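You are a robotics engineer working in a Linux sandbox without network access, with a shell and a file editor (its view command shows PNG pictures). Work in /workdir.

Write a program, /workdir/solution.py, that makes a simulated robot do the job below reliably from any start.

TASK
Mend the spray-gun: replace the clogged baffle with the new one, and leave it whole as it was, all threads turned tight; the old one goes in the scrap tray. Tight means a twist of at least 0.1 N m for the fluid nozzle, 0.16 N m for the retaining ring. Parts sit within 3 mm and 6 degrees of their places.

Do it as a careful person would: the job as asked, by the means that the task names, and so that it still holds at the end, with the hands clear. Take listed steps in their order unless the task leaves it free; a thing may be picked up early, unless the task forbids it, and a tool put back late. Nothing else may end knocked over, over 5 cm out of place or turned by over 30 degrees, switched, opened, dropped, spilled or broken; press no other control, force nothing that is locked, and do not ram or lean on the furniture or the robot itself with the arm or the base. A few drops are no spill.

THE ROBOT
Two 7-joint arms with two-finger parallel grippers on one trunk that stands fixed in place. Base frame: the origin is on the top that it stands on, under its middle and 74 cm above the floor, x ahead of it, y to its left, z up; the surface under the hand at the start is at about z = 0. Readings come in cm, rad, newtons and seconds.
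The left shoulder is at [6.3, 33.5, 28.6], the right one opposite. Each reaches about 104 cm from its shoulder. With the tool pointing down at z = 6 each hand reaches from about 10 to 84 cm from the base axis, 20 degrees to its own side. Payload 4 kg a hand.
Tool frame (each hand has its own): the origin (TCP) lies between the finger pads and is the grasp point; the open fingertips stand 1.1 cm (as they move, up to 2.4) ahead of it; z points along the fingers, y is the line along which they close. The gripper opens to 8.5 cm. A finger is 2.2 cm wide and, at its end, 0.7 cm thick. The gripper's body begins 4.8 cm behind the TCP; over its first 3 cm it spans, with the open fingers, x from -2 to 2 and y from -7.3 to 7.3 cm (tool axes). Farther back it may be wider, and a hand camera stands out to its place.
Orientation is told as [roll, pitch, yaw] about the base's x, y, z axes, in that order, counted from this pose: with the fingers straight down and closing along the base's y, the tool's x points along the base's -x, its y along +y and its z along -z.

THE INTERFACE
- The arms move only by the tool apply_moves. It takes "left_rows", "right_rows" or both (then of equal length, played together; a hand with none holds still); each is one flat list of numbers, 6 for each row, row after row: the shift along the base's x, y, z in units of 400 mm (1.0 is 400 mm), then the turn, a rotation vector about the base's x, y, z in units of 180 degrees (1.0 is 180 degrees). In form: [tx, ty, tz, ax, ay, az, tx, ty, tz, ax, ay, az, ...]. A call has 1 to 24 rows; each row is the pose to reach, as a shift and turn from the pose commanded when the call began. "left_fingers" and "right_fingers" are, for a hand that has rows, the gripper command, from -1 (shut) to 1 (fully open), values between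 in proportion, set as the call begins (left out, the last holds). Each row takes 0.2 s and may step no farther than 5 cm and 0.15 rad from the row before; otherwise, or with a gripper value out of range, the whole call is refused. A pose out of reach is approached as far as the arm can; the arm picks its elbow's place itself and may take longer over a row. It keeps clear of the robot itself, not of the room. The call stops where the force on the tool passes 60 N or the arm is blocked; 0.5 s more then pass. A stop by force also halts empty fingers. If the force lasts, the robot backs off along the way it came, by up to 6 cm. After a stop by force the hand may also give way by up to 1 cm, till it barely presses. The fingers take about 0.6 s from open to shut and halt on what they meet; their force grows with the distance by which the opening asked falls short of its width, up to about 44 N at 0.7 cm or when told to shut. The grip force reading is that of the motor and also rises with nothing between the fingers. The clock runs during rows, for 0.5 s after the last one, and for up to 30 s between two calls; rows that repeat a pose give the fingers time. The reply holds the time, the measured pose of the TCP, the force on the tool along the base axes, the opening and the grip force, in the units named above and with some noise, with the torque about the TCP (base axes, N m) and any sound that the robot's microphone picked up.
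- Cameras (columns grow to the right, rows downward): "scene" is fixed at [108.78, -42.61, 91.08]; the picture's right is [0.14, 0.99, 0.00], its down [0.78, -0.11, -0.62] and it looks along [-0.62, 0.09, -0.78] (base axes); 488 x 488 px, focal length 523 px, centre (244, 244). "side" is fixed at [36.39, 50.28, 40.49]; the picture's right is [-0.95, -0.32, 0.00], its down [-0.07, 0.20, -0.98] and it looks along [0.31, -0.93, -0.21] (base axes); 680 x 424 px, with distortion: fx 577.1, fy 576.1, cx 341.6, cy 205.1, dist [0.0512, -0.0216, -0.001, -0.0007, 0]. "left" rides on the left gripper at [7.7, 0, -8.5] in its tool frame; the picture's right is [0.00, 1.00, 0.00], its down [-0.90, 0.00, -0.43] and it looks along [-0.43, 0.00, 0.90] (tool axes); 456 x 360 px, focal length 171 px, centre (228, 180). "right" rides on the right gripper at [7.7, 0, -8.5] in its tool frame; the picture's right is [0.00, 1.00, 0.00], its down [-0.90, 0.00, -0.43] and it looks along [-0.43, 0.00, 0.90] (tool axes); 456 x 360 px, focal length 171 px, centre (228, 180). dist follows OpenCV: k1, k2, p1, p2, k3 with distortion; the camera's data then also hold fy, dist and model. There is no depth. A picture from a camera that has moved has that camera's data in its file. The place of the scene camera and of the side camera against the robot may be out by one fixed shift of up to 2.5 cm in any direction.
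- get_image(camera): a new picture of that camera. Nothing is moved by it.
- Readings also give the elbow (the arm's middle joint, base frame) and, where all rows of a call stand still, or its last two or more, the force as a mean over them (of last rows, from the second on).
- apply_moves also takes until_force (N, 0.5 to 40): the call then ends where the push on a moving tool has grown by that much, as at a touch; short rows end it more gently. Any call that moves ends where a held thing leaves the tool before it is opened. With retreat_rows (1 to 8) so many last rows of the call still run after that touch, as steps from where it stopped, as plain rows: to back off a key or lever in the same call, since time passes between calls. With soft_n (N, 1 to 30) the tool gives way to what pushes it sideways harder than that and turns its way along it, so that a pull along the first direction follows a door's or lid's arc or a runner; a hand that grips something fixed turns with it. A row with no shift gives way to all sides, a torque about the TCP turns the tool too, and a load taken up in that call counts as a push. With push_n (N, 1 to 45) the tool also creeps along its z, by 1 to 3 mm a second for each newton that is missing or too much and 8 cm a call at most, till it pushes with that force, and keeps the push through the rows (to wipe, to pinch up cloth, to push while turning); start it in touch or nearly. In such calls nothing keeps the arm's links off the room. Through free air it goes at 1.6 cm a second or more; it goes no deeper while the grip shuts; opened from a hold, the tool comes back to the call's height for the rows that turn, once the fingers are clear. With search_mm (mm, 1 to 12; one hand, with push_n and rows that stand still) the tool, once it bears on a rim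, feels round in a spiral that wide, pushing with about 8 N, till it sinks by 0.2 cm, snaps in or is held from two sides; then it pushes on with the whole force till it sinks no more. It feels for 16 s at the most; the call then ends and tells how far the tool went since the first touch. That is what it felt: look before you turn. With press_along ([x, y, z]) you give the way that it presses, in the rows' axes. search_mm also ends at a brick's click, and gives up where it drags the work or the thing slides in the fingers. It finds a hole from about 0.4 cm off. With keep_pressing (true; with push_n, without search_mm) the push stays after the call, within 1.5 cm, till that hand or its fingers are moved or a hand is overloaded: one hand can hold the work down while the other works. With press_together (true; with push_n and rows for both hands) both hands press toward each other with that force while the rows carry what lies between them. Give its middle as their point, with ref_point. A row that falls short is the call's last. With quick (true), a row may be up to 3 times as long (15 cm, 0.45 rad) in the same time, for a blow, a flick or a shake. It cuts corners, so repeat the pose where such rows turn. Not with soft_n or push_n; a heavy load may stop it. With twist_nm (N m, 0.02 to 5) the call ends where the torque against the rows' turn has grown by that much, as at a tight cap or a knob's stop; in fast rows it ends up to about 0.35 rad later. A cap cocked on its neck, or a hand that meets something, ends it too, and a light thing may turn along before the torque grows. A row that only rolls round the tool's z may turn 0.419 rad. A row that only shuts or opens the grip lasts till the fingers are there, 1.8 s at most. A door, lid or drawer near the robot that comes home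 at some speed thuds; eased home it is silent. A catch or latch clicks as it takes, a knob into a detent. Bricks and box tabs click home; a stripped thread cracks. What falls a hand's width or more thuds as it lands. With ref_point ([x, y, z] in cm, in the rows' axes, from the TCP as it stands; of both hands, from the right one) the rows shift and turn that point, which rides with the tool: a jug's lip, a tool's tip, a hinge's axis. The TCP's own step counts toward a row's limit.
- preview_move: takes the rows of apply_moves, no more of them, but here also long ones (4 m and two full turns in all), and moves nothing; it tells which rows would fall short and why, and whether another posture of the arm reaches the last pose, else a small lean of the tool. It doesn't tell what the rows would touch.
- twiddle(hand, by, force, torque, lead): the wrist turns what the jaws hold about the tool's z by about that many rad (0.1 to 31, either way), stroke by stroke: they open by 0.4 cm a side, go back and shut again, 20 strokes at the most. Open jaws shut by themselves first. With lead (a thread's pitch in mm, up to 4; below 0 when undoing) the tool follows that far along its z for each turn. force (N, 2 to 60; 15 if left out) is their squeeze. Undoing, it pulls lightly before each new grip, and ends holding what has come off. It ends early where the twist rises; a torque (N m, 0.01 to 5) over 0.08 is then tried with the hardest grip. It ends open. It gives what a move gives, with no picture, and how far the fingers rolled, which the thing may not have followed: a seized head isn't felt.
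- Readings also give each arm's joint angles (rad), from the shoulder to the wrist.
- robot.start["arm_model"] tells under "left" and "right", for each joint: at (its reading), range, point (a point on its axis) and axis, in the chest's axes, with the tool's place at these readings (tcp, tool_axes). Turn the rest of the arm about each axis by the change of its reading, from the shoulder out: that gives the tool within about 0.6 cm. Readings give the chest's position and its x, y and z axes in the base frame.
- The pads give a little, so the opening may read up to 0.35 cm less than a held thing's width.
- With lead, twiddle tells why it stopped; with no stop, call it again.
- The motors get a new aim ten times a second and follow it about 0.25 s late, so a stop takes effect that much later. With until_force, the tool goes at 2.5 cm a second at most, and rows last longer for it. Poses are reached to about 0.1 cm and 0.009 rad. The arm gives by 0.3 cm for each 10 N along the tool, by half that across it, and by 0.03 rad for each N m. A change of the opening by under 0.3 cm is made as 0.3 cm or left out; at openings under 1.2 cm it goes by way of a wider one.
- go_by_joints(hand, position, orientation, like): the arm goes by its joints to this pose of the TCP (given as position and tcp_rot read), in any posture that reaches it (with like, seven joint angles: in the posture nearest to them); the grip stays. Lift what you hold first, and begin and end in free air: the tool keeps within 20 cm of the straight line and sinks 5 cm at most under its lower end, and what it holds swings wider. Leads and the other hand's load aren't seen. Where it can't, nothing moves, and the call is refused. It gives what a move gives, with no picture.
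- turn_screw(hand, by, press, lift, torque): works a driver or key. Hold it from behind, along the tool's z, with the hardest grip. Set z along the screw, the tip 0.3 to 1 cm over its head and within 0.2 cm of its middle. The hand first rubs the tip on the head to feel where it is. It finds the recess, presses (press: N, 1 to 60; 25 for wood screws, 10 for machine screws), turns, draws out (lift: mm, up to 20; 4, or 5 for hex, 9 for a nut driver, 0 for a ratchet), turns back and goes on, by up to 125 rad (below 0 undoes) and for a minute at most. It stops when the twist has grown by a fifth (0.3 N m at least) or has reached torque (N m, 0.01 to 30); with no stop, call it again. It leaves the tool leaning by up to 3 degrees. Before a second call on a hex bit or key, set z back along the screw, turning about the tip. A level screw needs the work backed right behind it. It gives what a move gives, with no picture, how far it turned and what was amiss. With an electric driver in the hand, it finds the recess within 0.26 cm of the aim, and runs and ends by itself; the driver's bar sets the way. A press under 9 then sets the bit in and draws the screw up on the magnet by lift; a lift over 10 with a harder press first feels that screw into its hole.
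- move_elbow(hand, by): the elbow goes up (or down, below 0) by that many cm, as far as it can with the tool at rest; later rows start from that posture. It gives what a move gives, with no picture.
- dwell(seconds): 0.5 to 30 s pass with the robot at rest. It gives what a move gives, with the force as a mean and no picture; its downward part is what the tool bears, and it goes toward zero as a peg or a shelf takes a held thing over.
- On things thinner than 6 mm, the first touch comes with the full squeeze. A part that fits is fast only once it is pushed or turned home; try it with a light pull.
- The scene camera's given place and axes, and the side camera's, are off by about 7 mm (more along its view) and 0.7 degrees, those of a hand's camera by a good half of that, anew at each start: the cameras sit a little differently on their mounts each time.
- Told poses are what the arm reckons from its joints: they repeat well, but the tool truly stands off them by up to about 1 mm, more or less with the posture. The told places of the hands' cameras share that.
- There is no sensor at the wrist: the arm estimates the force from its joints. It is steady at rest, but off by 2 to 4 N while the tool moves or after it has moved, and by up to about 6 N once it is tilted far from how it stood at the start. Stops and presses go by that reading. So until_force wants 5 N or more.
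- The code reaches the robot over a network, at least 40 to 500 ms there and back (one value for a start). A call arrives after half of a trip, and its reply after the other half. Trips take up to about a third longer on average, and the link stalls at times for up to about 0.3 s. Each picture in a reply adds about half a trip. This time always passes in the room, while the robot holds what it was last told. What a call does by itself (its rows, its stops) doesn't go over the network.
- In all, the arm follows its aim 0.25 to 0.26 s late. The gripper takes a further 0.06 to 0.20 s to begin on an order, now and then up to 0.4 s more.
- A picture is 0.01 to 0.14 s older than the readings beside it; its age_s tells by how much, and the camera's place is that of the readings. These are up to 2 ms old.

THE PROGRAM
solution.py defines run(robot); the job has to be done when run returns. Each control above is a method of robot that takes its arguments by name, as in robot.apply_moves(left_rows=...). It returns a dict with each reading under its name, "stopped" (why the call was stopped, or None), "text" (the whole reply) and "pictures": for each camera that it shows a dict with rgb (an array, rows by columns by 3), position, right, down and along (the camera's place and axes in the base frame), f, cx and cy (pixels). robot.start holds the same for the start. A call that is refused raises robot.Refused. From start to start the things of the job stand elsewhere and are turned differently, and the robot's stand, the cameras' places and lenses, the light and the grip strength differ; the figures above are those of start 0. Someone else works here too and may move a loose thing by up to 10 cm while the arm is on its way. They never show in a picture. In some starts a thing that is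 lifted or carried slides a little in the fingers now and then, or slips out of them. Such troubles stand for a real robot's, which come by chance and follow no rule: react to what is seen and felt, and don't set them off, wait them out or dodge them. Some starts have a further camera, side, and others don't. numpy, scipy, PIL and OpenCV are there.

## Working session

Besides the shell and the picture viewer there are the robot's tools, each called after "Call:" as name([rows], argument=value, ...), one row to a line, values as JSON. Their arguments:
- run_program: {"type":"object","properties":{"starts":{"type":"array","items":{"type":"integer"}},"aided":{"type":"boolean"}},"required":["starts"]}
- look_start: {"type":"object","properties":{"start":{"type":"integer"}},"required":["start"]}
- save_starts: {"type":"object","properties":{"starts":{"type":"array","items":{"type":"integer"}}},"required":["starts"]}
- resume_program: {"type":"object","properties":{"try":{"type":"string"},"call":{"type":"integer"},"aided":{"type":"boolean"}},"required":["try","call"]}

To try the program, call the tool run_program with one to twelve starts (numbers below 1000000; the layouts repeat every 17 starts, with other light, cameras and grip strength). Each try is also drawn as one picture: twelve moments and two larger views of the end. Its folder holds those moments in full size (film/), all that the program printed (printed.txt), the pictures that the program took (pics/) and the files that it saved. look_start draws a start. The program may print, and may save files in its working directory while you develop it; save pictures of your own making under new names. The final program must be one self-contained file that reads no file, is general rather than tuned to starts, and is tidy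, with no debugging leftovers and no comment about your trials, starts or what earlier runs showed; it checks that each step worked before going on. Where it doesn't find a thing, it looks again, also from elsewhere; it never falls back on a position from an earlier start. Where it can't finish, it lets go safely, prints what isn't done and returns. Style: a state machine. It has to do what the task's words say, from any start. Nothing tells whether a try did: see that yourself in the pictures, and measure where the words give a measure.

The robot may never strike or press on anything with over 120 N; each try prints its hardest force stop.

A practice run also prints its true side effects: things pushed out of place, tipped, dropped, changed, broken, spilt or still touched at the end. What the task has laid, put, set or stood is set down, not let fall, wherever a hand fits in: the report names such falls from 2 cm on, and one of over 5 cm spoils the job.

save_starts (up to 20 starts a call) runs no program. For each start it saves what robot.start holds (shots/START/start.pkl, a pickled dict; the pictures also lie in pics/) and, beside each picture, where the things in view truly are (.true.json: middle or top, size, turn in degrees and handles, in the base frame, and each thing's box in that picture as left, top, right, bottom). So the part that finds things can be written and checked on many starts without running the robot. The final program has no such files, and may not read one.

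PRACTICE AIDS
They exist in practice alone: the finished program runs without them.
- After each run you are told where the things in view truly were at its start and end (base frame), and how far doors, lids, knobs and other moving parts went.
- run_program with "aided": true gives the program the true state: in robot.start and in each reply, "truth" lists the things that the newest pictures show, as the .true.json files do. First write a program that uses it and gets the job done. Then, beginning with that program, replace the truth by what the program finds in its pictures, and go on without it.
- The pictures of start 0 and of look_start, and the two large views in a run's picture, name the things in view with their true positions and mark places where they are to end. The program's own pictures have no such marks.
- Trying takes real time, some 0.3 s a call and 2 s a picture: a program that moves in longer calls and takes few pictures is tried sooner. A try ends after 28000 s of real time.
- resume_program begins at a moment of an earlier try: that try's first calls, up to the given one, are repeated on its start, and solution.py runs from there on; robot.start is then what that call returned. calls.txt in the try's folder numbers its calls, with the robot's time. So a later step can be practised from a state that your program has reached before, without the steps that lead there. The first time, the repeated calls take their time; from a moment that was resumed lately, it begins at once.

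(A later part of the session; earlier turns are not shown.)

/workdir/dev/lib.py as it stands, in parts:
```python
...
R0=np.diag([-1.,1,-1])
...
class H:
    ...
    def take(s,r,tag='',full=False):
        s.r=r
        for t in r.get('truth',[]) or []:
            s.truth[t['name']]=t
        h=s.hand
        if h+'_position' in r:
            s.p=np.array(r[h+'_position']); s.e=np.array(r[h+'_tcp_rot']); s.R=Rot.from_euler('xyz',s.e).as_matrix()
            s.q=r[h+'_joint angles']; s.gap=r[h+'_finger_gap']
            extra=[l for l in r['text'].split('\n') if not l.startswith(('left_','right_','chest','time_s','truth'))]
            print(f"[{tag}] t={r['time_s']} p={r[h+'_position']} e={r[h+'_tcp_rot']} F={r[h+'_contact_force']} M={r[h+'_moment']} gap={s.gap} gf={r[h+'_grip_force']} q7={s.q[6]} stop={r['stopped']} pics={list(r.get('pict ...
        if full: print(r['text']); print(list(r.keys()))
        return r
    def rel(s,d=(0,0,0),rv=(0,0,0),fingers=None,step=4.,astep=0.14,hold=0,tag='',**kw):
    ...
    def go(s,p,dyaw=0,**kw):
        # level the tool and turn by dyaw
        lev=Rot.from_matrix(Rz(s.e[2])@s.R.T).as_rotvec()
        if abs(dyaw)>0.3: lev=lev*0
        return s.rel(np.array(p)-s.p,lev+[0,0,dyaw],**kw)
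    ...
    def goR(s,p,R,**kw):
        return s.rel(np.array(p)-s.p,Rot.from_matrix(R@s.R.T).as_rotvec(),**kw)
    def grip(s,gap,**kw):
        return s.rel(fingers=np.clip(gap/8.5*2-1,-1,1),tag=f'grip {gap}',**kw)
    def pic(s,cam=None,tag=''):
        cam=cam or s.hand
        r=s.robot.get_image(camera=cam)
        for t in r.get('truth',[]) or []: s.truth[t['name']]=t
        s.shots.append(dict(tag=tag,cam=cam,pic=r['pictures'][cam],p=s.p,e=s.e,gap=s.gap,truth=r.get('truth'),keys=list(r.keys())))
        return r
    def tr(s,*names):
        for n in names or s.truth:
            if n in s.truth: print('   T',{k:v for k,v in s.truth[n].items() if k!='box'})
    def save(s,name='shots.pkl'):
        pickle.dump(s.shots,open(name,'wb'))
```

Call:
run_program(starts=[1], aided=true)

```text
start 1: the program ran to its end; ended at 74 s after 22 calls; force stops 0; side effects: none; picture: runs/002_start1/film.png
truly, at the start (base frame, cm): new baffle middle [71.4, -38.4, 1.7], turned 161.0 degrees; air cap middle [54.1, -37.1, 16.8], turned 135.0 degrees; retaining ring middle [54.1, -37.1, 14.7], turned 135.0 degrees; gun scrap top [63.8, -50.5, 1.6], turned 133.0 degrees; leaflet middle [33.8, -51.0, 13.3], turned 134.0 degrees; clamped spray gun middle [51.2, -34.2, 7.7], turned 135.0 degrees; scrap tray middle [63.8, -50.5, 2.5], turned 133.0 degrees; spray gun work board middle [55.5, -33.6, 1.3], turned 135.0 degrees
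truly, at the end (base frame, cm): new baffle middle [71.4, -38.4, 1.7], turned 161.0 degrees; air cap middle [54.1, -37.1, 16.8], turned 135.0 degrees; fluid nozzle middle [54.1, -37.1, 15.4], turned 135.0 degrees; retaining ring middle [54.1, -37.1, 14.8], turned 136.0 degrees; gun scrap top [63.8, -50.5, 1.6], turned 133.0 degrees; clamped spray gun middle [51.2, -34.2, 7.7], turned 135.0 degrees; spray gun work board middle [55.5, -33.6, 1.3], turned 135.0 degrees; scrap tray middle [63.8, -50.5, 2.5], turned 133.0 degrees; leaflet middle [33.8, -51.0, 13.3], turned 134.0 degrees
e pics=[] ['fingers rolled: -6.283', 'strokes: 5']
time_s: 73.7
left_position: [45.94, -1.23, 38.4]
left_tcp_rot: [-0.002, 0.0, 0.0]
left_contact_force: [-0.5, -0.3, 0.3]
left_mean force: [-0.47, -0.32, 0.22]
left_moment: [0.12, -0.12, -0.01]
left_finger_gap: 8.51
left_grip_force: 0.0
left_joint angles: [0.534, 0.565, -0.386, 0.878, 0.204, 1.73, 2.311]
left_elbow: [25.51, 22.2, 64.21]
right_position: [54.12, -37.05, 15.73]
right_tcp_rot: [0.003, -0.008, -2.365]
right_contact_force: [0.4, 1.9, -1.4]
right_mean force: [0.4, 1.9, -1.41]
right_moment: [-0.45, 0.2, -0.01]
right_finger_gap: 6.47
right_grip_force: 0.0
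right_joint angles: [-0.271, 0.583, -0.295, 1.595, 0.202, 0.997, 0.686]
right_elbow: [28.0, -39.7, 63.81]
chest position: [0.0, 0.0, 28.6]
chest axes: [[1.0, 0.0, 0.0], [0.0, 1.0, 0.0], [0.0, 0.0, 1.0]]
fingers rolled: -6.283
strokes: 5
['stopped', 'text', 'time_s', 'left_position', 'left_tcp_rot', 'left_contact_force', 'left_mean force', 'left_moment', 'left_finger_gap', 'left_grip_force', 'left_joint angles', 'left_elbow', 'right_position', 'right_tcp_rot', 'right_contact_force', 'right_mean force', 'right_moment', 'right_finger_gap', 'right_grip_force', 'right_joint angles', 'right_elbow', 'chest position', 'chest axes', 'fingers rolled', 'strokes', 'truth', 'pictures']
   T {'name': 'new baffle', 'centre': [71.4, -38.4, 1.7], 'size': [3.2, 3.2, 1.0], 'yaw': 161.0, 'tilt': 0, 'foot_top_z': [1.2, 2.2]}
   T {'name': 'air cap', 'centre': [54.1, -37.1, 16.8], 'size': [3.2, 3.2, 3.3], 'yaw': 135.0, 'tilt': 0, 'foot_top_z': [15.2, 18.5]}
   T {'name': 'retaining ring', 'centre': [54.1, -37.1, 14.8], 'size': [4.4, 4.4, 2.6], 'yaw': 136.0, 'tilt': 0, 'foot_top_z': [13.6, 16.1]}
   T {'name': 'gun scrap', 'top': [63.8, -50.5, 1.6], 'size': [10.4, 7.9], 'yaw': 133.0}
   T {'name': 'leaflet', 'centre': [33.8, -51.0, 13.3], 'size': [42.0, 19.3, 26.5], 'yaw': 134.0, 'tilt': 0, 'foot_top_z': [0.0, 26.5]}
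   T {'name': 'clamped spray gun', 'centre': [51.2, -34.2, 7.7], 'size': [19.2, 12.0, 13.0], 'yaw': 135.0, 'tilt': 0, 'foot_top_z': [1.2, 14.2]}
   T {'name': 'scrap tray', 'centre': [63.8, -50.5, 2.5], 'size': [11.0, 8.5, 2.5], 'yaw': 133.0, 'tilt': 0, 'foot_top_z': [1.2, 3.7]}
   T {'name': 'spray gun work board', 'centre': [55.5, -33.6, 1.3], 'size': [72.0, 32.0, 2.6], 'yaw': 135.0, 'tilt': 0, 'foot_top_z': [0.0, 2.6]}
   T {'name': 'fluid nozzle', 'centre': [54.1, -37.1, 15.4], 'size': [1.7, 1.9, 4.2], 'yaw': 135.0, 'tilt': 0, 'foot_top_z': [13.3, 17.5]}
```

```bash
cd /workdir; ls runs/002_start1 runs/002_start1/pics; cat runs/002_start1/calls.txt | head -30; grep -v '^   T' runs/002_start1/printed.txt | head -70 | cut -c1-260
```

```text
runs/002_start1:
calls.txt
film
film.png
pics
printed.txt
shots.pkl
solution.py

runs/002_start1/pics:
000_left.json
000_left.png
000_right.json
000_right.png
000_scene.json
000_scene.png
000_side.json
000_side.png
002_right.json
002_right.png
006_right.json
006_right.png
009_right.json
009_right.png
013_right.json
013_right.png
017_right.json
017_right.png
022_right.json
022_right.png
023_side.json
023_side.png
026_right.json
026_right.png
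027_side.json
027_side.png
1 2.6 s apply_moves
2 2.8 s get_image
3 4.9 s apply_moves
4 5.8 s apply_moves
5 6.0 s get_image
6 9.2 s apply_moves
7 10.1 s apply_moves
8 10.2 s get_image
9 13.4 s apply_moves
10 14.3 s apply_moves
11 14.5 s get_image
12 17.7 s apply_moves
13 18.6 s apply_moves
14 18.8 s get_image
15 22.0 s apply_moves
16 23.2 s apply_moves
17 24.1 s apply_moves
18 24.3 s get_image
19 24.6 s get_image
20 73.7 s twiddle
21 73.9 s get_image
22 74.2 s get_image
[start] t=0.0 p=[36.68, -50.85, 37.55] e=[0.0, 0.0, 0.004] F=[0.0, 0.0, 0.0] M=[0.0, 0.0, 0.0] gap=8.51 gf=0.0 q7=-2.539 stop=None pics=['scene', 'right', 'left', 'side'] []
[above] t=2.6 p=[54.07, -37.24, 32.06] e=[0.003, -0.002, 0.784] F=[0.8, 0.4, -1.4] M=[-0.22, 0.12, -0.14] gap=8.51 gf=0.1 q7=-2.143 stop=None pics=[] ["right joints allow a turn about the tool's z of: [1.047, -6.109]"]
time_s: 2.6
left_position: [45.94, -1.23, 38.4]
left_tcp_rot: [-0.002, 0.0, 0.0]
left_contact_force: [-0.6, -0.3, 0.2]
left_moment: [0.1, -0.14, -0.02]
left_finger_gap: 8.51
left_grip_force: 0.0
left_joint angles: [0.534, 0.565, -0.384, 0.878, 0.202, 1.73, 2.311]
left_elbow: [25.5, 22.09, 64.2]
right_position: [54.07, -37.24, 32.06]
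right_tcp_rot: [0.003, -0.002, 0.784]
right_contact_force: [0.8, 0.4, -1.4]
right_moment: [-0.22, 0.12, -0.14]
right_finger_gap: 8.51
right_grip_force: 0.1
right_joint angles: [0.127, 0.426, 0.354, 1.29, -0.148, 1.454, -2.143]
right_elbow: [23.49, -31.3, 66.8]
right joints allow a turn about the tool's z of: [1.047, -6.109]
chest position: [0.0, 0.0, 28.6]
chest axes: [[1.0, 0.0, 0.0], [0.0, 1.0, 0.0], [0.0, 0.0, 1.0]] dict_keys(['stopped', 'text', 'time_s', 'left_position', 'left_tcp_rot', 'left_contact_force', 'left_moment', 'left_finger_gap', 'left_grip_force', 'left_joint angles', 'left_elbow', 'right_positi
taken dict_keys(['stopped', 'text', 'taken', 'truth', 'pictures'])
[] t=4.9 p=[54.16, -37.01, 23.03] e=[-0.002, 0.003, 0.784] F=[1.7, 1.5, -1.3] M=[-0.33, 0.27, -0.02] gap=8.51 gf=0.1 q7=-2.128 stop=None pics=[] ["right joints allow a turn about the tool's z of: [1.745, -6.283]"]
[] t=5.8 p=[54.09, -37.01, 22.99] e=[-0.002, 0.003, 0.784] F=[1.9, 1.1, -2.1] M=[-0.25, 0.36, 0.06] gap=8.51 gf=0.1 q7=-2.128 stop=None pics=[] ["right joints allow a turn about the tool's z of: [1.745, -6.283]"]
[0.141, 0.483, 0.346, 1.499, -0.166, 1.19, -2.128]
[] t=9.2 p=[54.11, -37.18, 22.98] e=[0.002, -0.002, 2.358] F=[1.7, -0.1, 0.1] M=[-0.2, 0.36, -0.09] gap=8.51 gf=0.0 q7=-0.698 stop=None pics=[] ["right joints allow a turn about the tool's z of: [3.316, -4.712]"]
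[] t=10.1 p=[54.13, -37.02, 22.97] e=[0.002, -0.002, 2.356] F=[1.4, -0.2, -0.3] M=[-0.12, 0.32, -0.13] gap=8.51 gf=0.0 q7=-0.703 stop=None pics=[] ["right joints allow a turn about the tool's z of: [3.316, -4.712]"]
[-0.091, 0.478, -0.007, 1.485, 0.003, 1.182, -0.703]
[] t=13.4 p=[54.07, -37.16, 23.01] e=[0.002, 0.001, -2.351] F=[1.1, 0.9, -0.5] M=[-0.28, 0.33, -0.08] gap=8.51 gf=0.0 q7=0.703 stop=None pics=[] ["right joints allow a turn about the tool's z of: [4.887, -3.142]"]
[] t=14.3 p=[54.08, -37.07, 23.04] e=[-0.005, -0.005, -2.362] F=[1.6, 0.9, 0.3] M=[-0.21, 0.4, -0.09] gap=8.51 gf=0.0 q7=0.693 stop=None pics=[] ["right joints allow a turn about the tool's z of: [4.887, -3.142]"]
[-0.335, 0.515, -0.394, 1.471, 0.202, 1.204, 0.693]
[] t=17.7 p=[54.12, -37.13, 22.97] e=[-0.002, -0.002, -0.784] F=[-0.4, 0.4, -0.7] M=[-0.07, 0.05, -0.06] gap=8.51 gf=0.0 q7=2.084 stop=None pics=[] ["right joints allow a turn about the tool's z of: [6.283, -1.571]"]
[] t=18.6 p=[54.11, -37.12, 22.96] e=[-0.002, -0.001, -0.786] F=[-0.5, 0.4, -0.6] M=[-0.07, 0.03, -0.06] gap=8.51 gf=0.0 q7=2.08 stop=None pics=[] ["right joints allow a turn about the tool's z of: [6.283, -1.571]"]
[-0.546, 0.597, -0.77, 1.471, 0.428, 1.248, 2.08]
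[] t=22.0 p=[54.08, -37.01, 23.07] e=[-0.002, 0.002, -2.356] F=[0.5, 1.1, -0.4] M=[-0.28, 0.11, -0.18] gap=8.51 gf=0.0 q7=0.712 stop=None pics=[] ["right joints allow a turn about the tool's z of: [4.887, -3.142]"]
[] t=23.2 p=[54.07, -37.13, 15.46] e=[-0.002, 0.002, -2.355] F=[1.1, -0.1, 0.2] M=[0.0, 0.21, 0.02] gap=6.4 gf=0.0 q7=0.667 stop=None pics=[] ["right joints allow a turn about the tool's z of: [4.887, -3.142]"]
[] t=24.1 p=[54.09, -37.11, 15.45] e=[-0.002, 0.002, -2.355] F=[1.0, -0.1, -0.1] M=[0.02, 0.21, 0.03] gap=6.4 gf=0.0 q7=0.667 stop=None pics=[] ["right joints allow a turn about the tool's z of: [4.887, -3.142]"]
[twiddle] t=73.7 p=[54.12, -37.05, 15.73] e=[0.003, -0.008, -2.365] F=[0.4, 1.9, -1.4] M=[-0.45, 0.2, -0.01] gap=6.47 gf=0.0 q7=0.686 stop=None pics=[] ['fingers rolled: -6.283', 'strokes: 5']
time_s: 73.7
left_position: [45.94, -1.23, 38.4]
left_tcp_rot: [-0.002, 0.0, 0.0]
left_contact_force: [-0.5, -0.3, 0.3]
left_mean force: [-0.47, -0.32, 0.22]
left_moment: [0.12, -0.12, -0.01]
left_finger_gap: 8.51
left_grip_force: 0.0
left_joint angles: [0.534, 0.565, -0.386, 0.878, 0.204, 1.73, 2.311]
left_elbow: [25.51, 22.2, 64.21]
right_position: [54.12, -37.05, 15.73]
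right_tcp_rot: [0.003, -0.008, -2.365]
right_contact_force: [0.4, 1.9, -1.4]
right_mean force: [0.4, 1.9, -1.41]
right_moment: [-0.45, 0.2, -0.01]
right_finger_gap: 6.47
right_grip_force: 0.0
right_joint angles: [-0.271, 0.583, -0.295, 1.595, 0.202, 0.997, 0.686]
right_elbow: [28.0, -39.7, 63.81]
chest position: [0.0, 0.0, 28.6]
chest axes: [[1.0, 0.0, 0.0], [0.0, 1.0, 0.0], [0.0, 0.0, 1.0]]
fingers rolled: -6.283
strokes: 5
['stopped', 'text', 'time_s', 'left_position', 'left_tcp_rot', 'left_contact_force', 'left_mean force', 'left_moment', 'left_finger_gap', 'left_grip_force', 'left_joint angles', 'left_elbow', 'right_position', 'right_tcp_rot', 'right_contact_force', 'right_mea
```

View /workdir/runs/002_start1/film.png

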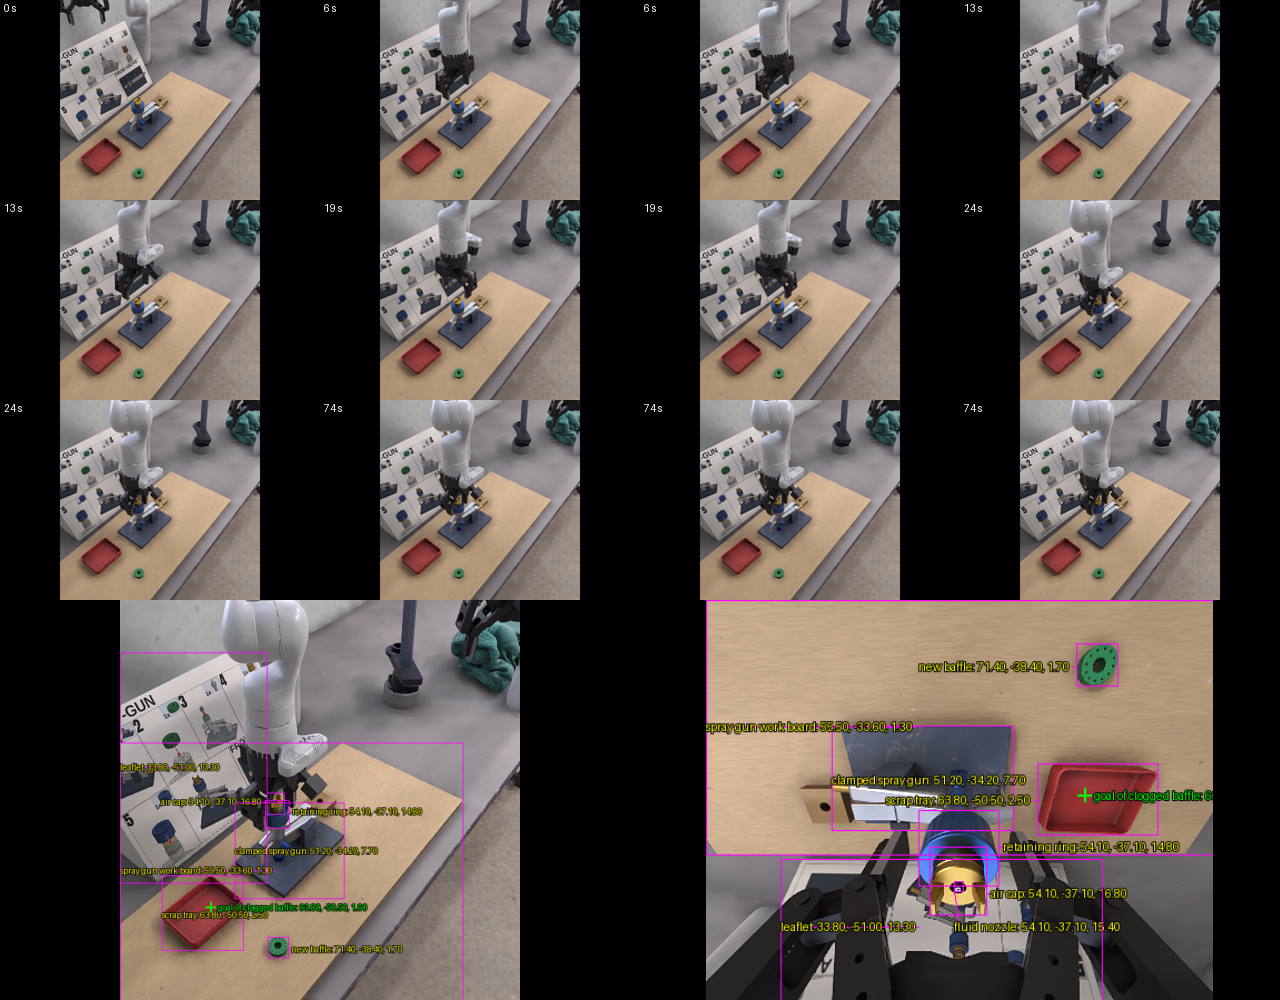

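```bash
cd /workdir; sed -i "s/l.startswith(('left_','right_','chest','time_s','truth'))/l.startswith(('left_','right_','chest','time_s','truth','right joints'))/; s/ pics={list(r.get('pictures',{}) or {})}//" dev/lib.py; cat > dev/e2.py <<'E'
def run(robot):
    h=H(robot)
    g=np.array([54.1,-37.1,0])
    for i in range(6):
        r=h.take(robot.twiddle(hand='right',by=-6.28,lead=-1.5,force=25),'twiddle')
        h.pic();h.tr('retaining ring','air cap')
        if h.gap<4.6: break
    print(r['text'], r.keys())
    h.rel([0,0,1],until_force=8,tag='lift');h.pic();h.tr('retaining ring','air cap')
    h.rel([0,0,6],until_force=8,tag='lift');h.pic();h.pic('scene');h.tr()
    h.go([55,-19,h.p[2]])
    h.go([55,-19,5]);h.pic()
    h.rel([0,0,-3],until_force=6,step=0.25,tag='down');h.pic();h.tr('retaining ring')
    h.grip(6.5);h.pic();h.tr('retaining ring')
    h.go([55,-19,9]);h.pic()
    h.go([55,-19,23]);
    h.go(g+[0,0,23]);h.pic()
    h.go(g+[0,0,17.5]);h.go(g+[0,0,17.5]);h.pic();h.tr()
    h.save()
E
cat dev/lib.py dev/e2.py > solution.py
```

```text
(no output)
```

Call:
resume_program(try="002_start1", call=20, aided=true)

```text
start 1: the program ran to its end; ended at 176 s after 24 calls; force stops 0; side effects: none; picture: runs/003_start1/film.png
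truly, at the start (base frame, cm): new baffle middle [71.4, -38.4, 1.7], turned 161.0 degrees; air cap middle [54.1, -37.1, 16.8], turned 135.0 degrees; retaining ring middle [54.1, -37.1, 14.7], turned 135.0 degrees; gun scrap top [63.8, -50.5, 1.6], turned 133.0 degrees; leaflet middle [33.8, -51.0, 13.3], turned 134.0 degrees; clamped spray gun middle [51.2, -34.2, 7.7], turned 135.0 degrees; scrap tray middle [63.8, -50.5, 2.5], turned 133.0 degrees; spray gun work board middle [55.5, -33.6, 1.3], turned 135.0 degrees
truly, at the end (base frame, cm): new baffle middle [71.4, -38.4, 1.7], turned 161.0 degrees; air cap middle [54.1, -37.1, 16.8], turned 135.0 degrees; fluid nozzle middle [54.1, -37.1, 15.4], turned 135.0 degrees; retaining ring middle [55.1, -19.1, 2.5], turned 136.0 degrees; clogged baffle middle [54.1, -37.1, 14.7], turned 135.0 degrees; gun scrap top [63.8, -50.5, 1.6], turned 133.0 degrees; clamped spray gun middle [51.2, -34.2, 7.7], turned 135.0 degrees; spray gun work board middle [55.5, -33.6, 1.3], turned 135.0 degrees; scrap tray middle [63.8, -50.5, 2.5], turned 133.0 degrees; leaflet middle [33.8, -51.0, 13.3], turned 134.0 degrees
w's line, as far along as the tool got"]
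   T {'name': 'retaining ring', 'centre': [55.1, -19.1, 2.5], 'size': [4.4, 4.4, 2.6], 'yaw': 136.0, 'tilt': 1, 'foot_top_z': [1.2, 3.8]}
[grip 6.5] t=167.0 p=[55.07, -18.99, 3.41] e=[-0.002, 0.0, -2.374] F=[0.2, -0.3, 0.6] M=[-0.12, 0.26, 0.04] gap=6.47 gf=0.1 q7=0.284 stop=None []
   T {'name': 'retaining ring', 'centre': [55.1, -19.1, 2.5], 'size': [4.4, 4.4, 2.6], 'yaw': 136.0, 'tilt': 0, 'foot_top_z': [1.2, 3.8]}
[] t=168.5 p=[54.92, -19.03, 9.01] e=[0.002, 0.003, -2.374] F=[1.7, 0.4, -0.5] M=[-0.14, 0.34, 0.12] gap=6.47 gf=0.2 q7=0.304 stop=None []
[] t=171.0 p=[55.03, -18.98, 22.86] e=[0.002, 0.003, -2.374] F=[0.4, 2.1, -0.9] M=[-0.48, 0.3, -0.01] gap=6.47 gf=0.0 q7=0.358 stop=None []
[] t=172.7 p=[54.09, -37.15, 23.06] e=[-0.004, 0.0, -2.375] F=[-0.1, 0.4, 0.2] M=[-0.12, 0.06, -0.16] gap=6.47 gf=0.0 q7=0.74 stop=None []
[] t=174.8 p=[54.12, -37.1, 17.58] e=[-0.002, -0.003, -2.375] F=[0.0, -0.5, -0.2] M=[-0.06, 0.23, -0.05] gap=6.47 gf=0.1 q7=0.719 stop=None []
[] t=175.7 p=[54.09, -37.1, 17.45] e=[0.005, 0.002, -2.375] F=[0.6, -0.3, -0.6] M=[0.07, 0.29, 0.06] gap=6.47 gf=0.0 q7=0.717 stop=None []
   T {'name': 'new baffle', 'centre': [71.4, -38.4, 1.7], 'size': [3.2, 3.2, 1.0], 'yaw': 161.0, 'tilt': 0, 'foot_top_z': [1.2, 2.2]}
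   T {'name': 'air cap', 'centre': [54.1, -37.1, 16.8], 'size': [3.2, 3.2, 3.3], 'yaw': 135.0, 'tilt': 0, 'foot_top_z': [15.2, 18.5]}
   T {'name': 'retaining ring', 'centre': [55.1, -19.1, 2.5], 'size': [4.4, 4.4, 2.6], 'yaw': 136.0, 'tilt': 0, 'foot_top_z': [1.2, 3.8]}
   T {'name': 'gun scrap', 'top': [63.8, -50.5, 1.6], 'size': [10.4, 7.9], 'yaw': 133.0}
   T {'name': 'clamped spray gun', 'centre': [51.2, -34.2, 7.7], 'size': [19.2, 12.0, 13.0], 'yaw': 135.0, 'tilt': 0, 'foot_top_z': [1.2, 14.2]}
   T {'name': 'spray gun work board', 'centre': [55.5, -33.6, 1.3], 'size': [72.0, 32.0, 2.6], 'yaw': 135.0, 'tilt': 0, 'foot_top_z': [0.0, 2.6]}
   T {'name': 'scrap tray', 'centre': [63.8, -50.5, 2.5], 'size': [11.0, 8.5, 2.5], 'yaw': 133.0, 'tilt': 0, 'foot_top_z': [1.2, 3.7]}
   T {'name': 'leaflet', 'centre': [33.8, -51.0, 13.3], 'size': [42.0, 19.3, 26.5], 'yaw': 134.0, 'tilt': 0, 'foot_top_z': [0.0, 26.5]}
   T {'name': 'fluid nozzle', 'centre': [54.1, -37.1, 15.4], 'size': [1.7, 1.9, 4.2], 'yaw': 135.0, 'tilt': 0, 'foot_top_z': [13.3, 17.5]}
   T {'name': 'clogged baffle', 'centre': [54.1, -37.1, 14.7], 'size': [3.2, 3.2, 1.0], 'yaw': 135.0, 'tilt': 0, 'foot_top_z': [14.2, 15.2]}
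```

```bash
cd /workdir; cat runs/003_start1/calls.txt | tr '\n' ';'; grep -v '^left\|^right_\|^chest' runs/003_start1/printed.txt | head -40 | cut -c1-420; cat > dev/sh.py <<'E'
import pickle,cv2,numpy as np,sys
S=pickle.load(open(f'runs/{sys.argv[1]}/shots.pkl','rb'))
idx=[int(i) for i in sys.argv[2].split(',')] if len(sys.argv)>2 and sys.argv[2]!='all' else range(len(S))
crop=[int(i) for i in sys.argv[3].split(',')] if len(sys.argv)>3 else None
ims=[]
for i in idx:
    im=S[i]['pic']['rgb'][:,:,::-1].copy()
    if crop: im=cv2.resize(im[crop[1]:crop[3],crop[0]:crop[2]],None,fx=crop[4],fy=crop[4],interpolation=cv2.INTER_CUBIC)
    else: im=cv2.resize(im,(456,int(456*im.shape[0]/im.shape[1])))[:360]
    cv2.putText(im,f"{i} {S[i]['tag']}",(5,20),0,0.6,(0,0,255),2); ims.append(im)
h=max(i.shape[0] for i in ims);w=max(i.shape[1] for i in ims)
ims=[np.pad(i,((0,h-i.shape[0]),(0,w-i.shape[1]),(0,0))) for i in ims]
n=min(len(ims),max(1,1500//w))
while len(ims)%n: ims.append(ims[0]*0)
cv2.imwrite('view/a.png',np.vstack([np.hstack(ims[j:j+n]) for j in range(0,len(ims),n)]))
E
python3 dev/sh.py 003_start1
```

```text
1 2.6 s apply_moves;2 2.8 s get_image;3 4.9 s apply_moves;4 5.8 s apply_moves;5 6.0 s get_image;6 9.2 s apply_moves;7 10.1 s apply_moves;8 10.2 s get_image;9 13.4 s apply_moves;10 14.3 s apply_moves;11 14.5 s get_image;12 17.7 s apply_moves;13 18.6 s apply_moves;14 18.8 s get_image;15 22.0 s apply_moves;16 23.2 s apply_moves;17 24.1 s apply_moves;18 24.3 s get_image;19 24.6 s get_image;20 73.7 s twiddle;21 114.8 s twiddle;22 115.0 s get_image;23 153.8 s twiddle;24 154.0 s get_image;25 155.2 s apply_moves;26 155.4 s get_image;27 158.6 s apply_moves;28 158.8 s get_image;29 159.1 s get_image;30 160.8 s apply_moves;31 162.5 s apply_moves;32 162.7 s get_image;33 165.4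 s apply_moves;34 165.6 s get_image;35 167.0 s apply_moves;36 167.2 s get_image;37 168.5 s apply_moves;38 168.7 s get_image;39 171.0 s apply_moves;40 172.7 s apply_moves;41 172.9 s get_image;42 174.8 s apply_moves;43 175.7 s apply_moves;44 175.9 s get_image;[start] t=73.7 p=[54.13, -37.05, 15.74] e=[0.004, -0.009, -2.365] F=[0.4, 1.9, -1.4] M=[-0.45, 0.2, -0.01] gap=6.47 gf=0.0 q7=0.686 stop=None ['fingers rolled: -6.283', 'strokes: 5']
[twiddle] t=114.8 p=[54.11, -37.04, 15.88] e=[0.009, -0.014, -2.37] F=[2.0, 0.7, -0.2] M=[-0.2, 0.28, -0.01] gap=6.47 gf=0.1 q7=0.686 stop=None ['fingers rolled: -6.283', 'strokes: 4']
   T {'name': 'retaining ring', 'centre': [54.1, -37.1, 15.0], 'size': [4.4, 4.4, 2.6], 'yaw': 136.0, 'tilt': 0, 'foot_top_z': [13.7, 16.2]}
   T {'name': 'air cap', 'centre': [54.1, -37.1, 16.8], 'size': [3.2, 3.2, 3.3], 'yaw': 135.0, 'tilt': 0, 'foot_top_z': [15.2, 18.5]}
[twiddle] t=153.8 p=[54.18, -37.02, 16.5] e=[0.016, -0.019, -2.375] F=[-0.2, 0.3, -1.7] M=[-0.15, 0.02, -0.04] gap=4.4 gf=45.7 q7=0.674 stop=it has come off its thread and is still held ['fingers rolled: -6.283', 'strokes: 4', 'stopped: it has come off its thread and is still held']
   T {'name': 'retaining ring', 'centre': [54.2, -37.1, 15.6], 'size': [4.4, 4.4, 2.6], 'yaw': 136.0, 'tilt': 0, 'foot_top_z': [14.3, 16.8]}
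   T {'name': 'air cap', 'centre': [54.1, -37.1, 16.8], 'size': [3.2, 3.2, 3.3], 'yaw': 135.0, 'tilt': 0, 'foot_top_z': [15.2, 18.5]}
time_s: 153.8
fingers rolled: -6.283
strokes: 4
stopped: it has come off its thread and is still held dict_keys(['stopped', 'text', 'time_s', 'left_position', 'left_tcp_rot', 'left_contact_force', 'left_moment', 'left_finger_gap', 'left_grip_force', 'left_joint angles', 'left_elbow', 'right_position', 'right_tcp_rot', 'right_contact_force', 'right_moment', 'right_finger_gap', 'right_grip_force', 'right_joint angles', 'right_elbow', 'chest position', 'chest axes', 
[lift] t=155.2 p=[54.18, -37.0, 17.49] e=[0.014, -0.019, -2.377] F=[0.6, 1.0, -2.8] M=[-0.18, 0.18, -0.1] gap=4.4 gf=45.7 q7=0.677 stop=None []
   T {'name': 'retaining ring', 'centre': [54.2, -37.1, 16.6], 'size': [4.4, 4.4, 2.6], 'yaw': 136.0, 'tilt': 0, 'foot_top_z': [15.3, 17.9]}
   T {'name': 'air cap', 'centre': [54.1, -37.1, 16.8], 'size': [3.2, 3.2, 3.3], 'yaw': 135.0, 'tilt': 0, 'foot_top_z': [15.2, 18.5]}
[lift] t=158.6 p=[54.11, -36.96, 23.49] e=[0.016, -0.019, -2.375] F=[-0.6, 0.9, -2.8] M=[-0.37, 0.02, -0.08] gap=4.4 gf=45.5 q7=0.703 stop=None []
   T {'name': 'new baffle', 'centre': [71.4, -38.4, 1.7], 'size': [3.2, 3.2, 1.0], 'yaw': 161.0, 'tilt': 0, 'foot_top_z': [1.2, 2.2]}
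   T {'name': 'air cap', 'centre': [54.1, -37.1, 16.8], 'size': [3.2, 3.2, 3.3], 'yaw': 135.0, 'tilt': 0, 'foot_top_z': [15.2, 18.5]}
   T {'name': 'retaining ring', 'centre': [54.1, -37.0, 22.6], 'size': [4.4, 4.4, 2.6], 'yaw': 136.0, 'tilt': 0, 'foot_top_z': [21.3, 23.9]}
   T {'name': 'gun scrap', 'top': [63.8, -50.5, 1.6], 'size': [10.4, 7.9], 'yaw': 133.0}
   T {'name': 'clamped spray gun', 'centre': [51.2, -34.2, 7.7], 'size': [19.2, 12.0, 13.0], 'yaw': 135.0, 'tilt': 0, 'foot_top_z': [1.2, 14.2]}
   T {'name': 'spray gun work board', 'centre': [55.5, -33.6, 1.3], 'size': [72.0, 32.0, 2.6], 'yaw': 135.0, 'tilt': 0, 'foot_top_z': [0.0, 2.6]}
   T {'name': 'scrap tray', 'centre': [63.8, -50.5, 2.5], 'size': [11.0, 8.5, 2.5], 'yaw': 133.0, 'tilt': 0, 'foot_top_z': [1.2, 3.7]}
   T {'name': 'leaflet', 'centre': [33.8, -51.0, 13.3], 'size': [42.0, 19.3, 26.5], 'yaw': 134.0, 'tilt': 0, 'foot_top_z': [0.0, 26.5]}
   T {'name': 'fluid nozzle', 'centre': [54.1, -37.1, 15.4], 'size': [1.7, 1.9, 4.2], 'yaw': 135.0, 'tilt': 0, 'foot_top_z': [13.3, 17.5]}
   T {'name': 'clogged baffle', 'centre': [54.1, -37.1, 14.7], 'size': [3.2, 3.2, 1.0], 'yaw': 135.0, 'tilt': 0, 'foot_top_z': [14.2, 15.2]}
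[] t=160.8 p=[55.01, -19.0, 23.4] e=[0.0, -0.003, -2.374] F=[0.8, -0.3, 0.6] M=[-0.03, 0.27, -0.1] gap=4.4 gf=45.6 q7=0.353 stop=None []
[] t=162.5 p=[55.04, -19.01, 5.08] e=[-0.002, 0.0, -2.374] F=[0.7, 0.9, 0.7] M=[-0.29, 0.29, 0.05] gap=4.4 gf=45.2 q7=0.291 stop=None []
[down] t=165.4 p=[55.06, -19.0, 3.42] e=[-0.002, -0.002, -2.374] F=[0.1, -0.3, 1.1] M=[-0.15, 0.29, 0.03] gap=4.4 gf=45.6 q7=0.284 stop=stopped in row 9 (right hand): the force on the tool changed by as much as was asked; the commanded pose now lies on the row's line, as far along as the tool got ["stopped in row 9 (right hand): the force on the tool changed by as much as was asked; the commanded pose now lies on the
   T {'name': 'retaining ring', 'centre': [55.1, -19.1, 2.5], 'size': [4.4, 4.4, 2.6], 'yaw': 136.0, 'tilt': 1, 'foot_top_z': [1.2, 3.8]}
[grip 6.5] t=167.0 p=[55.07, -18.99, 3.41] e=[-0.002, 0.0, -2.374] F=[0.2, -0.3, 0.6] M=[-0.12, 0.26, 0.04] gap=6.47 gf=0.1 q7=0.284 stop=None []
   T {'name': 'retaining ring', 'centre': [55.1, -19.1, 2.5], 'size': [4.4, 4.4, 2.6], 'yaw': 136.0, 'tilt': 0, 'foot_top_z': [1.2, 3.8]}
[] t=168.5 p=[54.92, -19.03, 9.01] e=[0.002, 0.003, -2.374] F=[1.7, 0.4, -0.5] M=[-0.14, 0.34, 0.12] gap=6.47 gf=0.2 q7=0.304 stop=None []
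[] t=171.0 p=[55.03, -18.98, 22.86] e=[0.002, 0.003, -2.374] F=[0.4, 2.1, -0.9] M=[-0.48, 0.3, -0.01] gap=6.47 gf=0.0 q7=0.358 stop=None []
[] t=172.7 p=[54.09, -37.15, 23.06] e=[-0.004, 0.0, -2.375] F=[-0.1, 0.4, 0.2] M=[-0.12, 0.06, -0.16] gap=6.47 gf=0.0 q7=0.74 stop=None []
[] t=174.8 p=[54.12, -37.1, 17.58] e=[-0.002, -0.003, -2.375] F=[0.0, -0.5, -0.2] M=[-0.06, 0.23, -0.05] gap=6.47 gf=0.1 q7=0.719 stop=None []
[] t=175.7 p=[54.09, -37.1, 17.45] e=[0.005, 0.002, -2.375] F=[0.6, -0.3, -0.6] M=[0.07, 0.29, 0.06] gap=6.47 gf=0.0 q7=0.717 stop=None []
   T {'name': 'new baffle', 'centre': [71.4, -38.4, 1.7], 'size': [3.2, 3.2, 1.0], 'yaw': 161.0, 'tilt': 0, 'foot_top_z': [1.2, 2.2]}
   T {'name': 'air cap', 'centre': [54.1, -37.1, 16.8], 'size': [3.2, 3.2, 3.3], 'yaw': 135.0, 'tilt': 0, 'foot_top_z': [15.2, 18.5]}
   T {'name': 'retaining ring', 'centre': [55.1, -19.1, 2.5], 'size': [4.4, 4.4, 2.6], 'yaw': 136.0, 'tilt': 0, 'foot_top_z': [1.2, 3.8]}
   T {'name': 'gun scrap', 'top': [63.8, -50.5, 1.6], 'size': [10.4, 7.9], 'yaw': 133.0}
```

View /workdir/view/a.png

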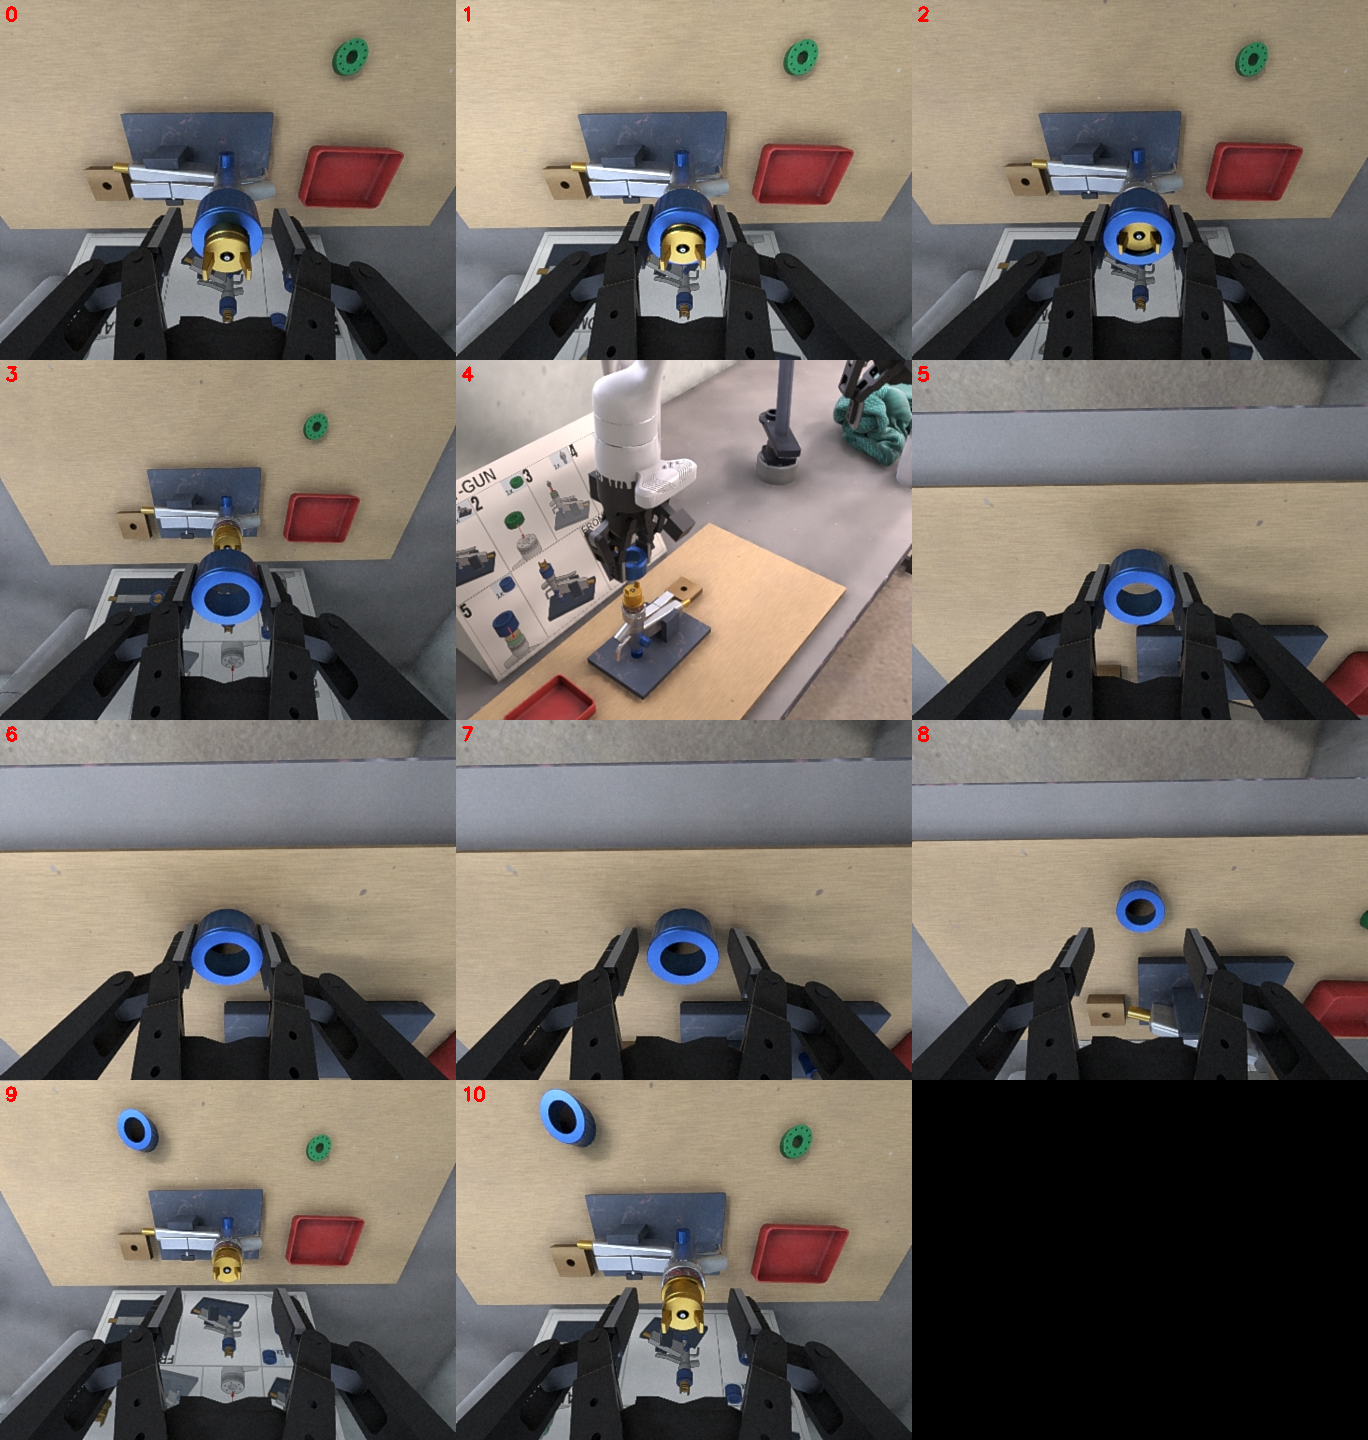

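```bash
cd /workdir; cat >> dev/lib.py <<'E'
def camera_pose(campos,target,up=(0,0,1)):
    # tool pose (p, R relative to R0) so that the hand camera stands at campos, looking at target, fingers below it
    al=np.array(target,float)-campos; al/=np.linalg.norm(al)
    ri=np.cross(al,up); ri/=np.linalg.norm(ri); dn=np.cross(al,ri)
    C=np.array([[0,1,0],[-0.9025,0,-0.4307],[-0.4307,0,0.9025]]).T
    T=np.c_[ri,dn,al]@C.T
    return np.array(campos)-T@[7.7,0,-8.5], T@R0.T
E
cat > dev/e3.py <<'E'
def run(robot):
    t0=time.time()
    h=H(robot); l=H(robot,'left'); l.shots=h.shots
    g=np.array([54.1,-37.1,0])
    u=np.array([np.cos(100*D),np.sin(100*D),0])
    p,R=camera_pose(g+u*19+[0,0,21],g+[0,0,5])
    print(p,Rot.from_matrix(R).as_euler('xyz'))
    l.take(robot.go_by_joints(hand='left',position=list(p+[0,3,8]),orientation=list(Rot.from_matrix(R).as_euler('xyz'))),'joints')
    l.goR(p,R); print(l.q, l.r['left_elbow'])
    h.go(g+[0,0,18.4]);h.go(g+[0,0,18.4]);l.pic();h.pic()
    h.grip(0);h.pic();l.pic();h.tr('air cap')
    h.rel([0,0,4.5],tag='lift');h.pic();l.pic();h.tr('air cap')
    l.rel(u*12+[0,0,5])
    h.go([62,-27,23])
    h.go([62,-27,5.5])
    h.rel([0,0,-2],until_force=6,step=0.25,tag='down');h.pic();h.tr('air cap')
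    h.grip(4.5);h.pic();h.tr('air cap')
    h.go([62,-27,23]);
    h.go(g+[0,0,23]);h.pic()
    h.go(g+[0,0,17.8]);h.go(g+[0,0,17.8]);h.pic();h.tr()
    l.goR(p,R);l.pic()
    h.save(); print('real',time.time()-t0)
E
cat dev/lib.py dev/e3.py > solution.py
```

```text
(no output)
```

Call:
resume_program(try="003_start1", call=44, aided=true)

```text
start 1: the program ran to its end; ended at 208 s after 27 calls; force stops 0; side effects: none; picture: runs/004_start1/film.png
truly, at the start (base frame, cm): new baffle middle [71.4, -38.4, 1.7], turned 161.0 degrees; air cap middle [54.1, -37.1, 16.8], turned 135.0 degrees; retaining ring middle [54.1, -37.1, 14.7], turned 135.0 degrees; gun scrap top [63.8, -50.5, 1.6], turned 133.0 degrees; leaflet middle [33.8, -51.0, 13.3], turned 134.0 degrees; clamped spray gun middle [51.2, -34.2, 7.7], turned 135.0 degrees; scrap tray middle [63.8, -50.5, 2.5], turned 133.0 degrees; spray gun work board middle [55.5, -33.6, 1.3], turned 135.0 degrees
truly, at the end (base frame, cm): new baffle middle [71.4, -38.4, 1.7], turned 161.0 degrees; air cap middle [62.0, -26.9, 2.9], turned 135.0 degrees; fluid nozzle middle [54.1, -37.1, 15.4], turned 135.0 degrees; retaining ring middle [55.1, -19.1, 2.5], turned 136.0 degrees; clogged baffle middle [54.1, -37.1, 14.7], turned 135.0 degrees; gun scrap top [63.8, -50.5, 1.6], turned 133.0 degrees; clamped spray gun middle [51.2, -34.2, 7.7], turned 135.0 degrees; spray gun work board middle [55.5, -33.6, 1.3], turned 135.0 degrees; scrap tray middle [63.8, -50.5, 2.5], turned 133.0 degrees; leaflet middle [33.8, -51.0, 13.3], turned 134.0 degrees
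re': [62.1, -26.9, 2.9], 'size': [3.2, 3.2, 3.3], 'yaw': 135.0, 'tilt': 0, 'foot_top_z': [1.2, 4.5]}
[grip 4.5] t=199.0 p=[61.98, -26.91, 4.37] e=[-0.002, 0.002, -2.375] F=[0.2, -1.1, 1.2] M=[0.09, 0.17, -0.05] gap=4.48 gf=0.0 q7=0.508 stop=None []
   T {'name': 'air cap', 'centre': [62.0, -26.9, 2.9], 'size': [3.2, 3.2, 3.3], 'yaw': 135.0, 'tilt': 0, 'foot_top_z': [1.2, 4.5]}
[] t=201.8 p=[62.1, -27.07, 22.84] e=[-0.005, 0.0, -2.374] F=[0.9, 0.2, 0.6] M=[-0.26, 0.26, -0.02] gap=4.48 gf=0.1 q7=0.559 stop=None []
[] t=203.3 p=[54.02, -37.08, 23.1] e=[-0.002, 0.003, -2.373] F=[1.4, 0.8, -0.4] M=[-0.06, 0.38, -0.08] gap=4.48 gf=0.0 q7=0.747 stop=None []
[] t=205.4 p=[54.12, -37.11, 17.85] e=[0.003, -0.007, -2.373] F=[0.5, -0.5, 0.0] M=[-0.06, 0.25, -0.05] gap=4.48 gf=0.1 q7=0.723 stop=None []
[] t=206.3 p=[54.12, -37.13, 17.85] e=[-0.002, 0.0, -2.372] F=[0.8, -0.9, -0.7] M=[-0.04, 0.23, -0.05] gap=4.48 gf=0.1 q7=0.731 stop=None []
   T {'name': 'new baffle', 'centre': [71.4, -38.4, 1.7], 'size': [3.2, 3.2, 1.0], 'yaw': 161.0, 'tilt': 0, 'foot_top_z': [1.2, 2.2]}
   T {'name': 'air cap', 'centre': [62.0, -26.9, 2.9], 'size': [3.2, 3.2, 3.3], 'yaw': 135.0, 'tilt': 0, 'foot_top_z': [1.2, 4.5]}
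   T {'name': 'fluid nozzle', 'centre': [54.1, -37.1, 15.4], 'size': [1.7, 1.9, 4.2], 'yaw': 135.0, 'tilt': 0, 'foot_top_z': [13.3, 17.5]}
   T {'name': 'retaining ring', 'centre': [55.1, -19.1, 2.5], 'size': [4.4, 4.4, 2.6], 'yaw': 136.0, 'tilt': 0, 'foot_top_z': [1.2, 3.8]}
   T {'name': 'clogged baffle', 'centre': [54.1, -37.1, 14.7], 'size': [3.2, 3.2, 1.0], 'yaw': 135.0, 'tilt': 0, 'foot_top_z': [14.2, 15.2]}
   T {'name': 'gun scrap', 'top': [63.8, -50.5, 1.6], 'size': [10.4, 7.9], 'yaw': 133.0}
   T {'name': 'clamped spray gun', 'centre': [51.2, -34.2, 7.7], 'size': [19.2, 12.0, 13.0], 'yaw': 135.0, 'tilt': 0, 'foot_top_z': [1.2, 14.2]}
   T {'name': 'spray gun work board', 'centre': [55.5, -33.6, 1.3], 'size': [72.0, 32.0, 2.6], 'yaw': 135.0, 'tilt': 0, 'foot_top_z': [0.0, 2.6]}
   T {'name': 'scrap tray', 'centre': [63.8, -50.5, 2.5], 'size': [11.0, 8.5, 2.5], 'yaw': 133.0, 'tilt': 0, 'foot_top_z': [1.2, 3.7]}
   T {'name': 'leaflet', 'centre': [33.8, -51.0, 13.3], 'size': [42.0, 19.3, 26.5], 'yaw': 134.0, 'tilt': 0, 'foot_top_z': [0.0, 26.5]}
[] t=208.1 p=[51.97, -24.65, 11.32] e=[0.0, 1.314, 1.745] F=[-2.0, 1.0, 0.6] M=[-0.08, 0.05, 0.42] gap=8.51 gf=0.1 q7=2.07 stop=None ["left joints allow a turn about the tool's z of: [5.061, -6.283]"]
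real 59.02019929885864
```

```bash
cd /workdir; ls runs
```

```text
002_start1
003_start1
004_start1
```

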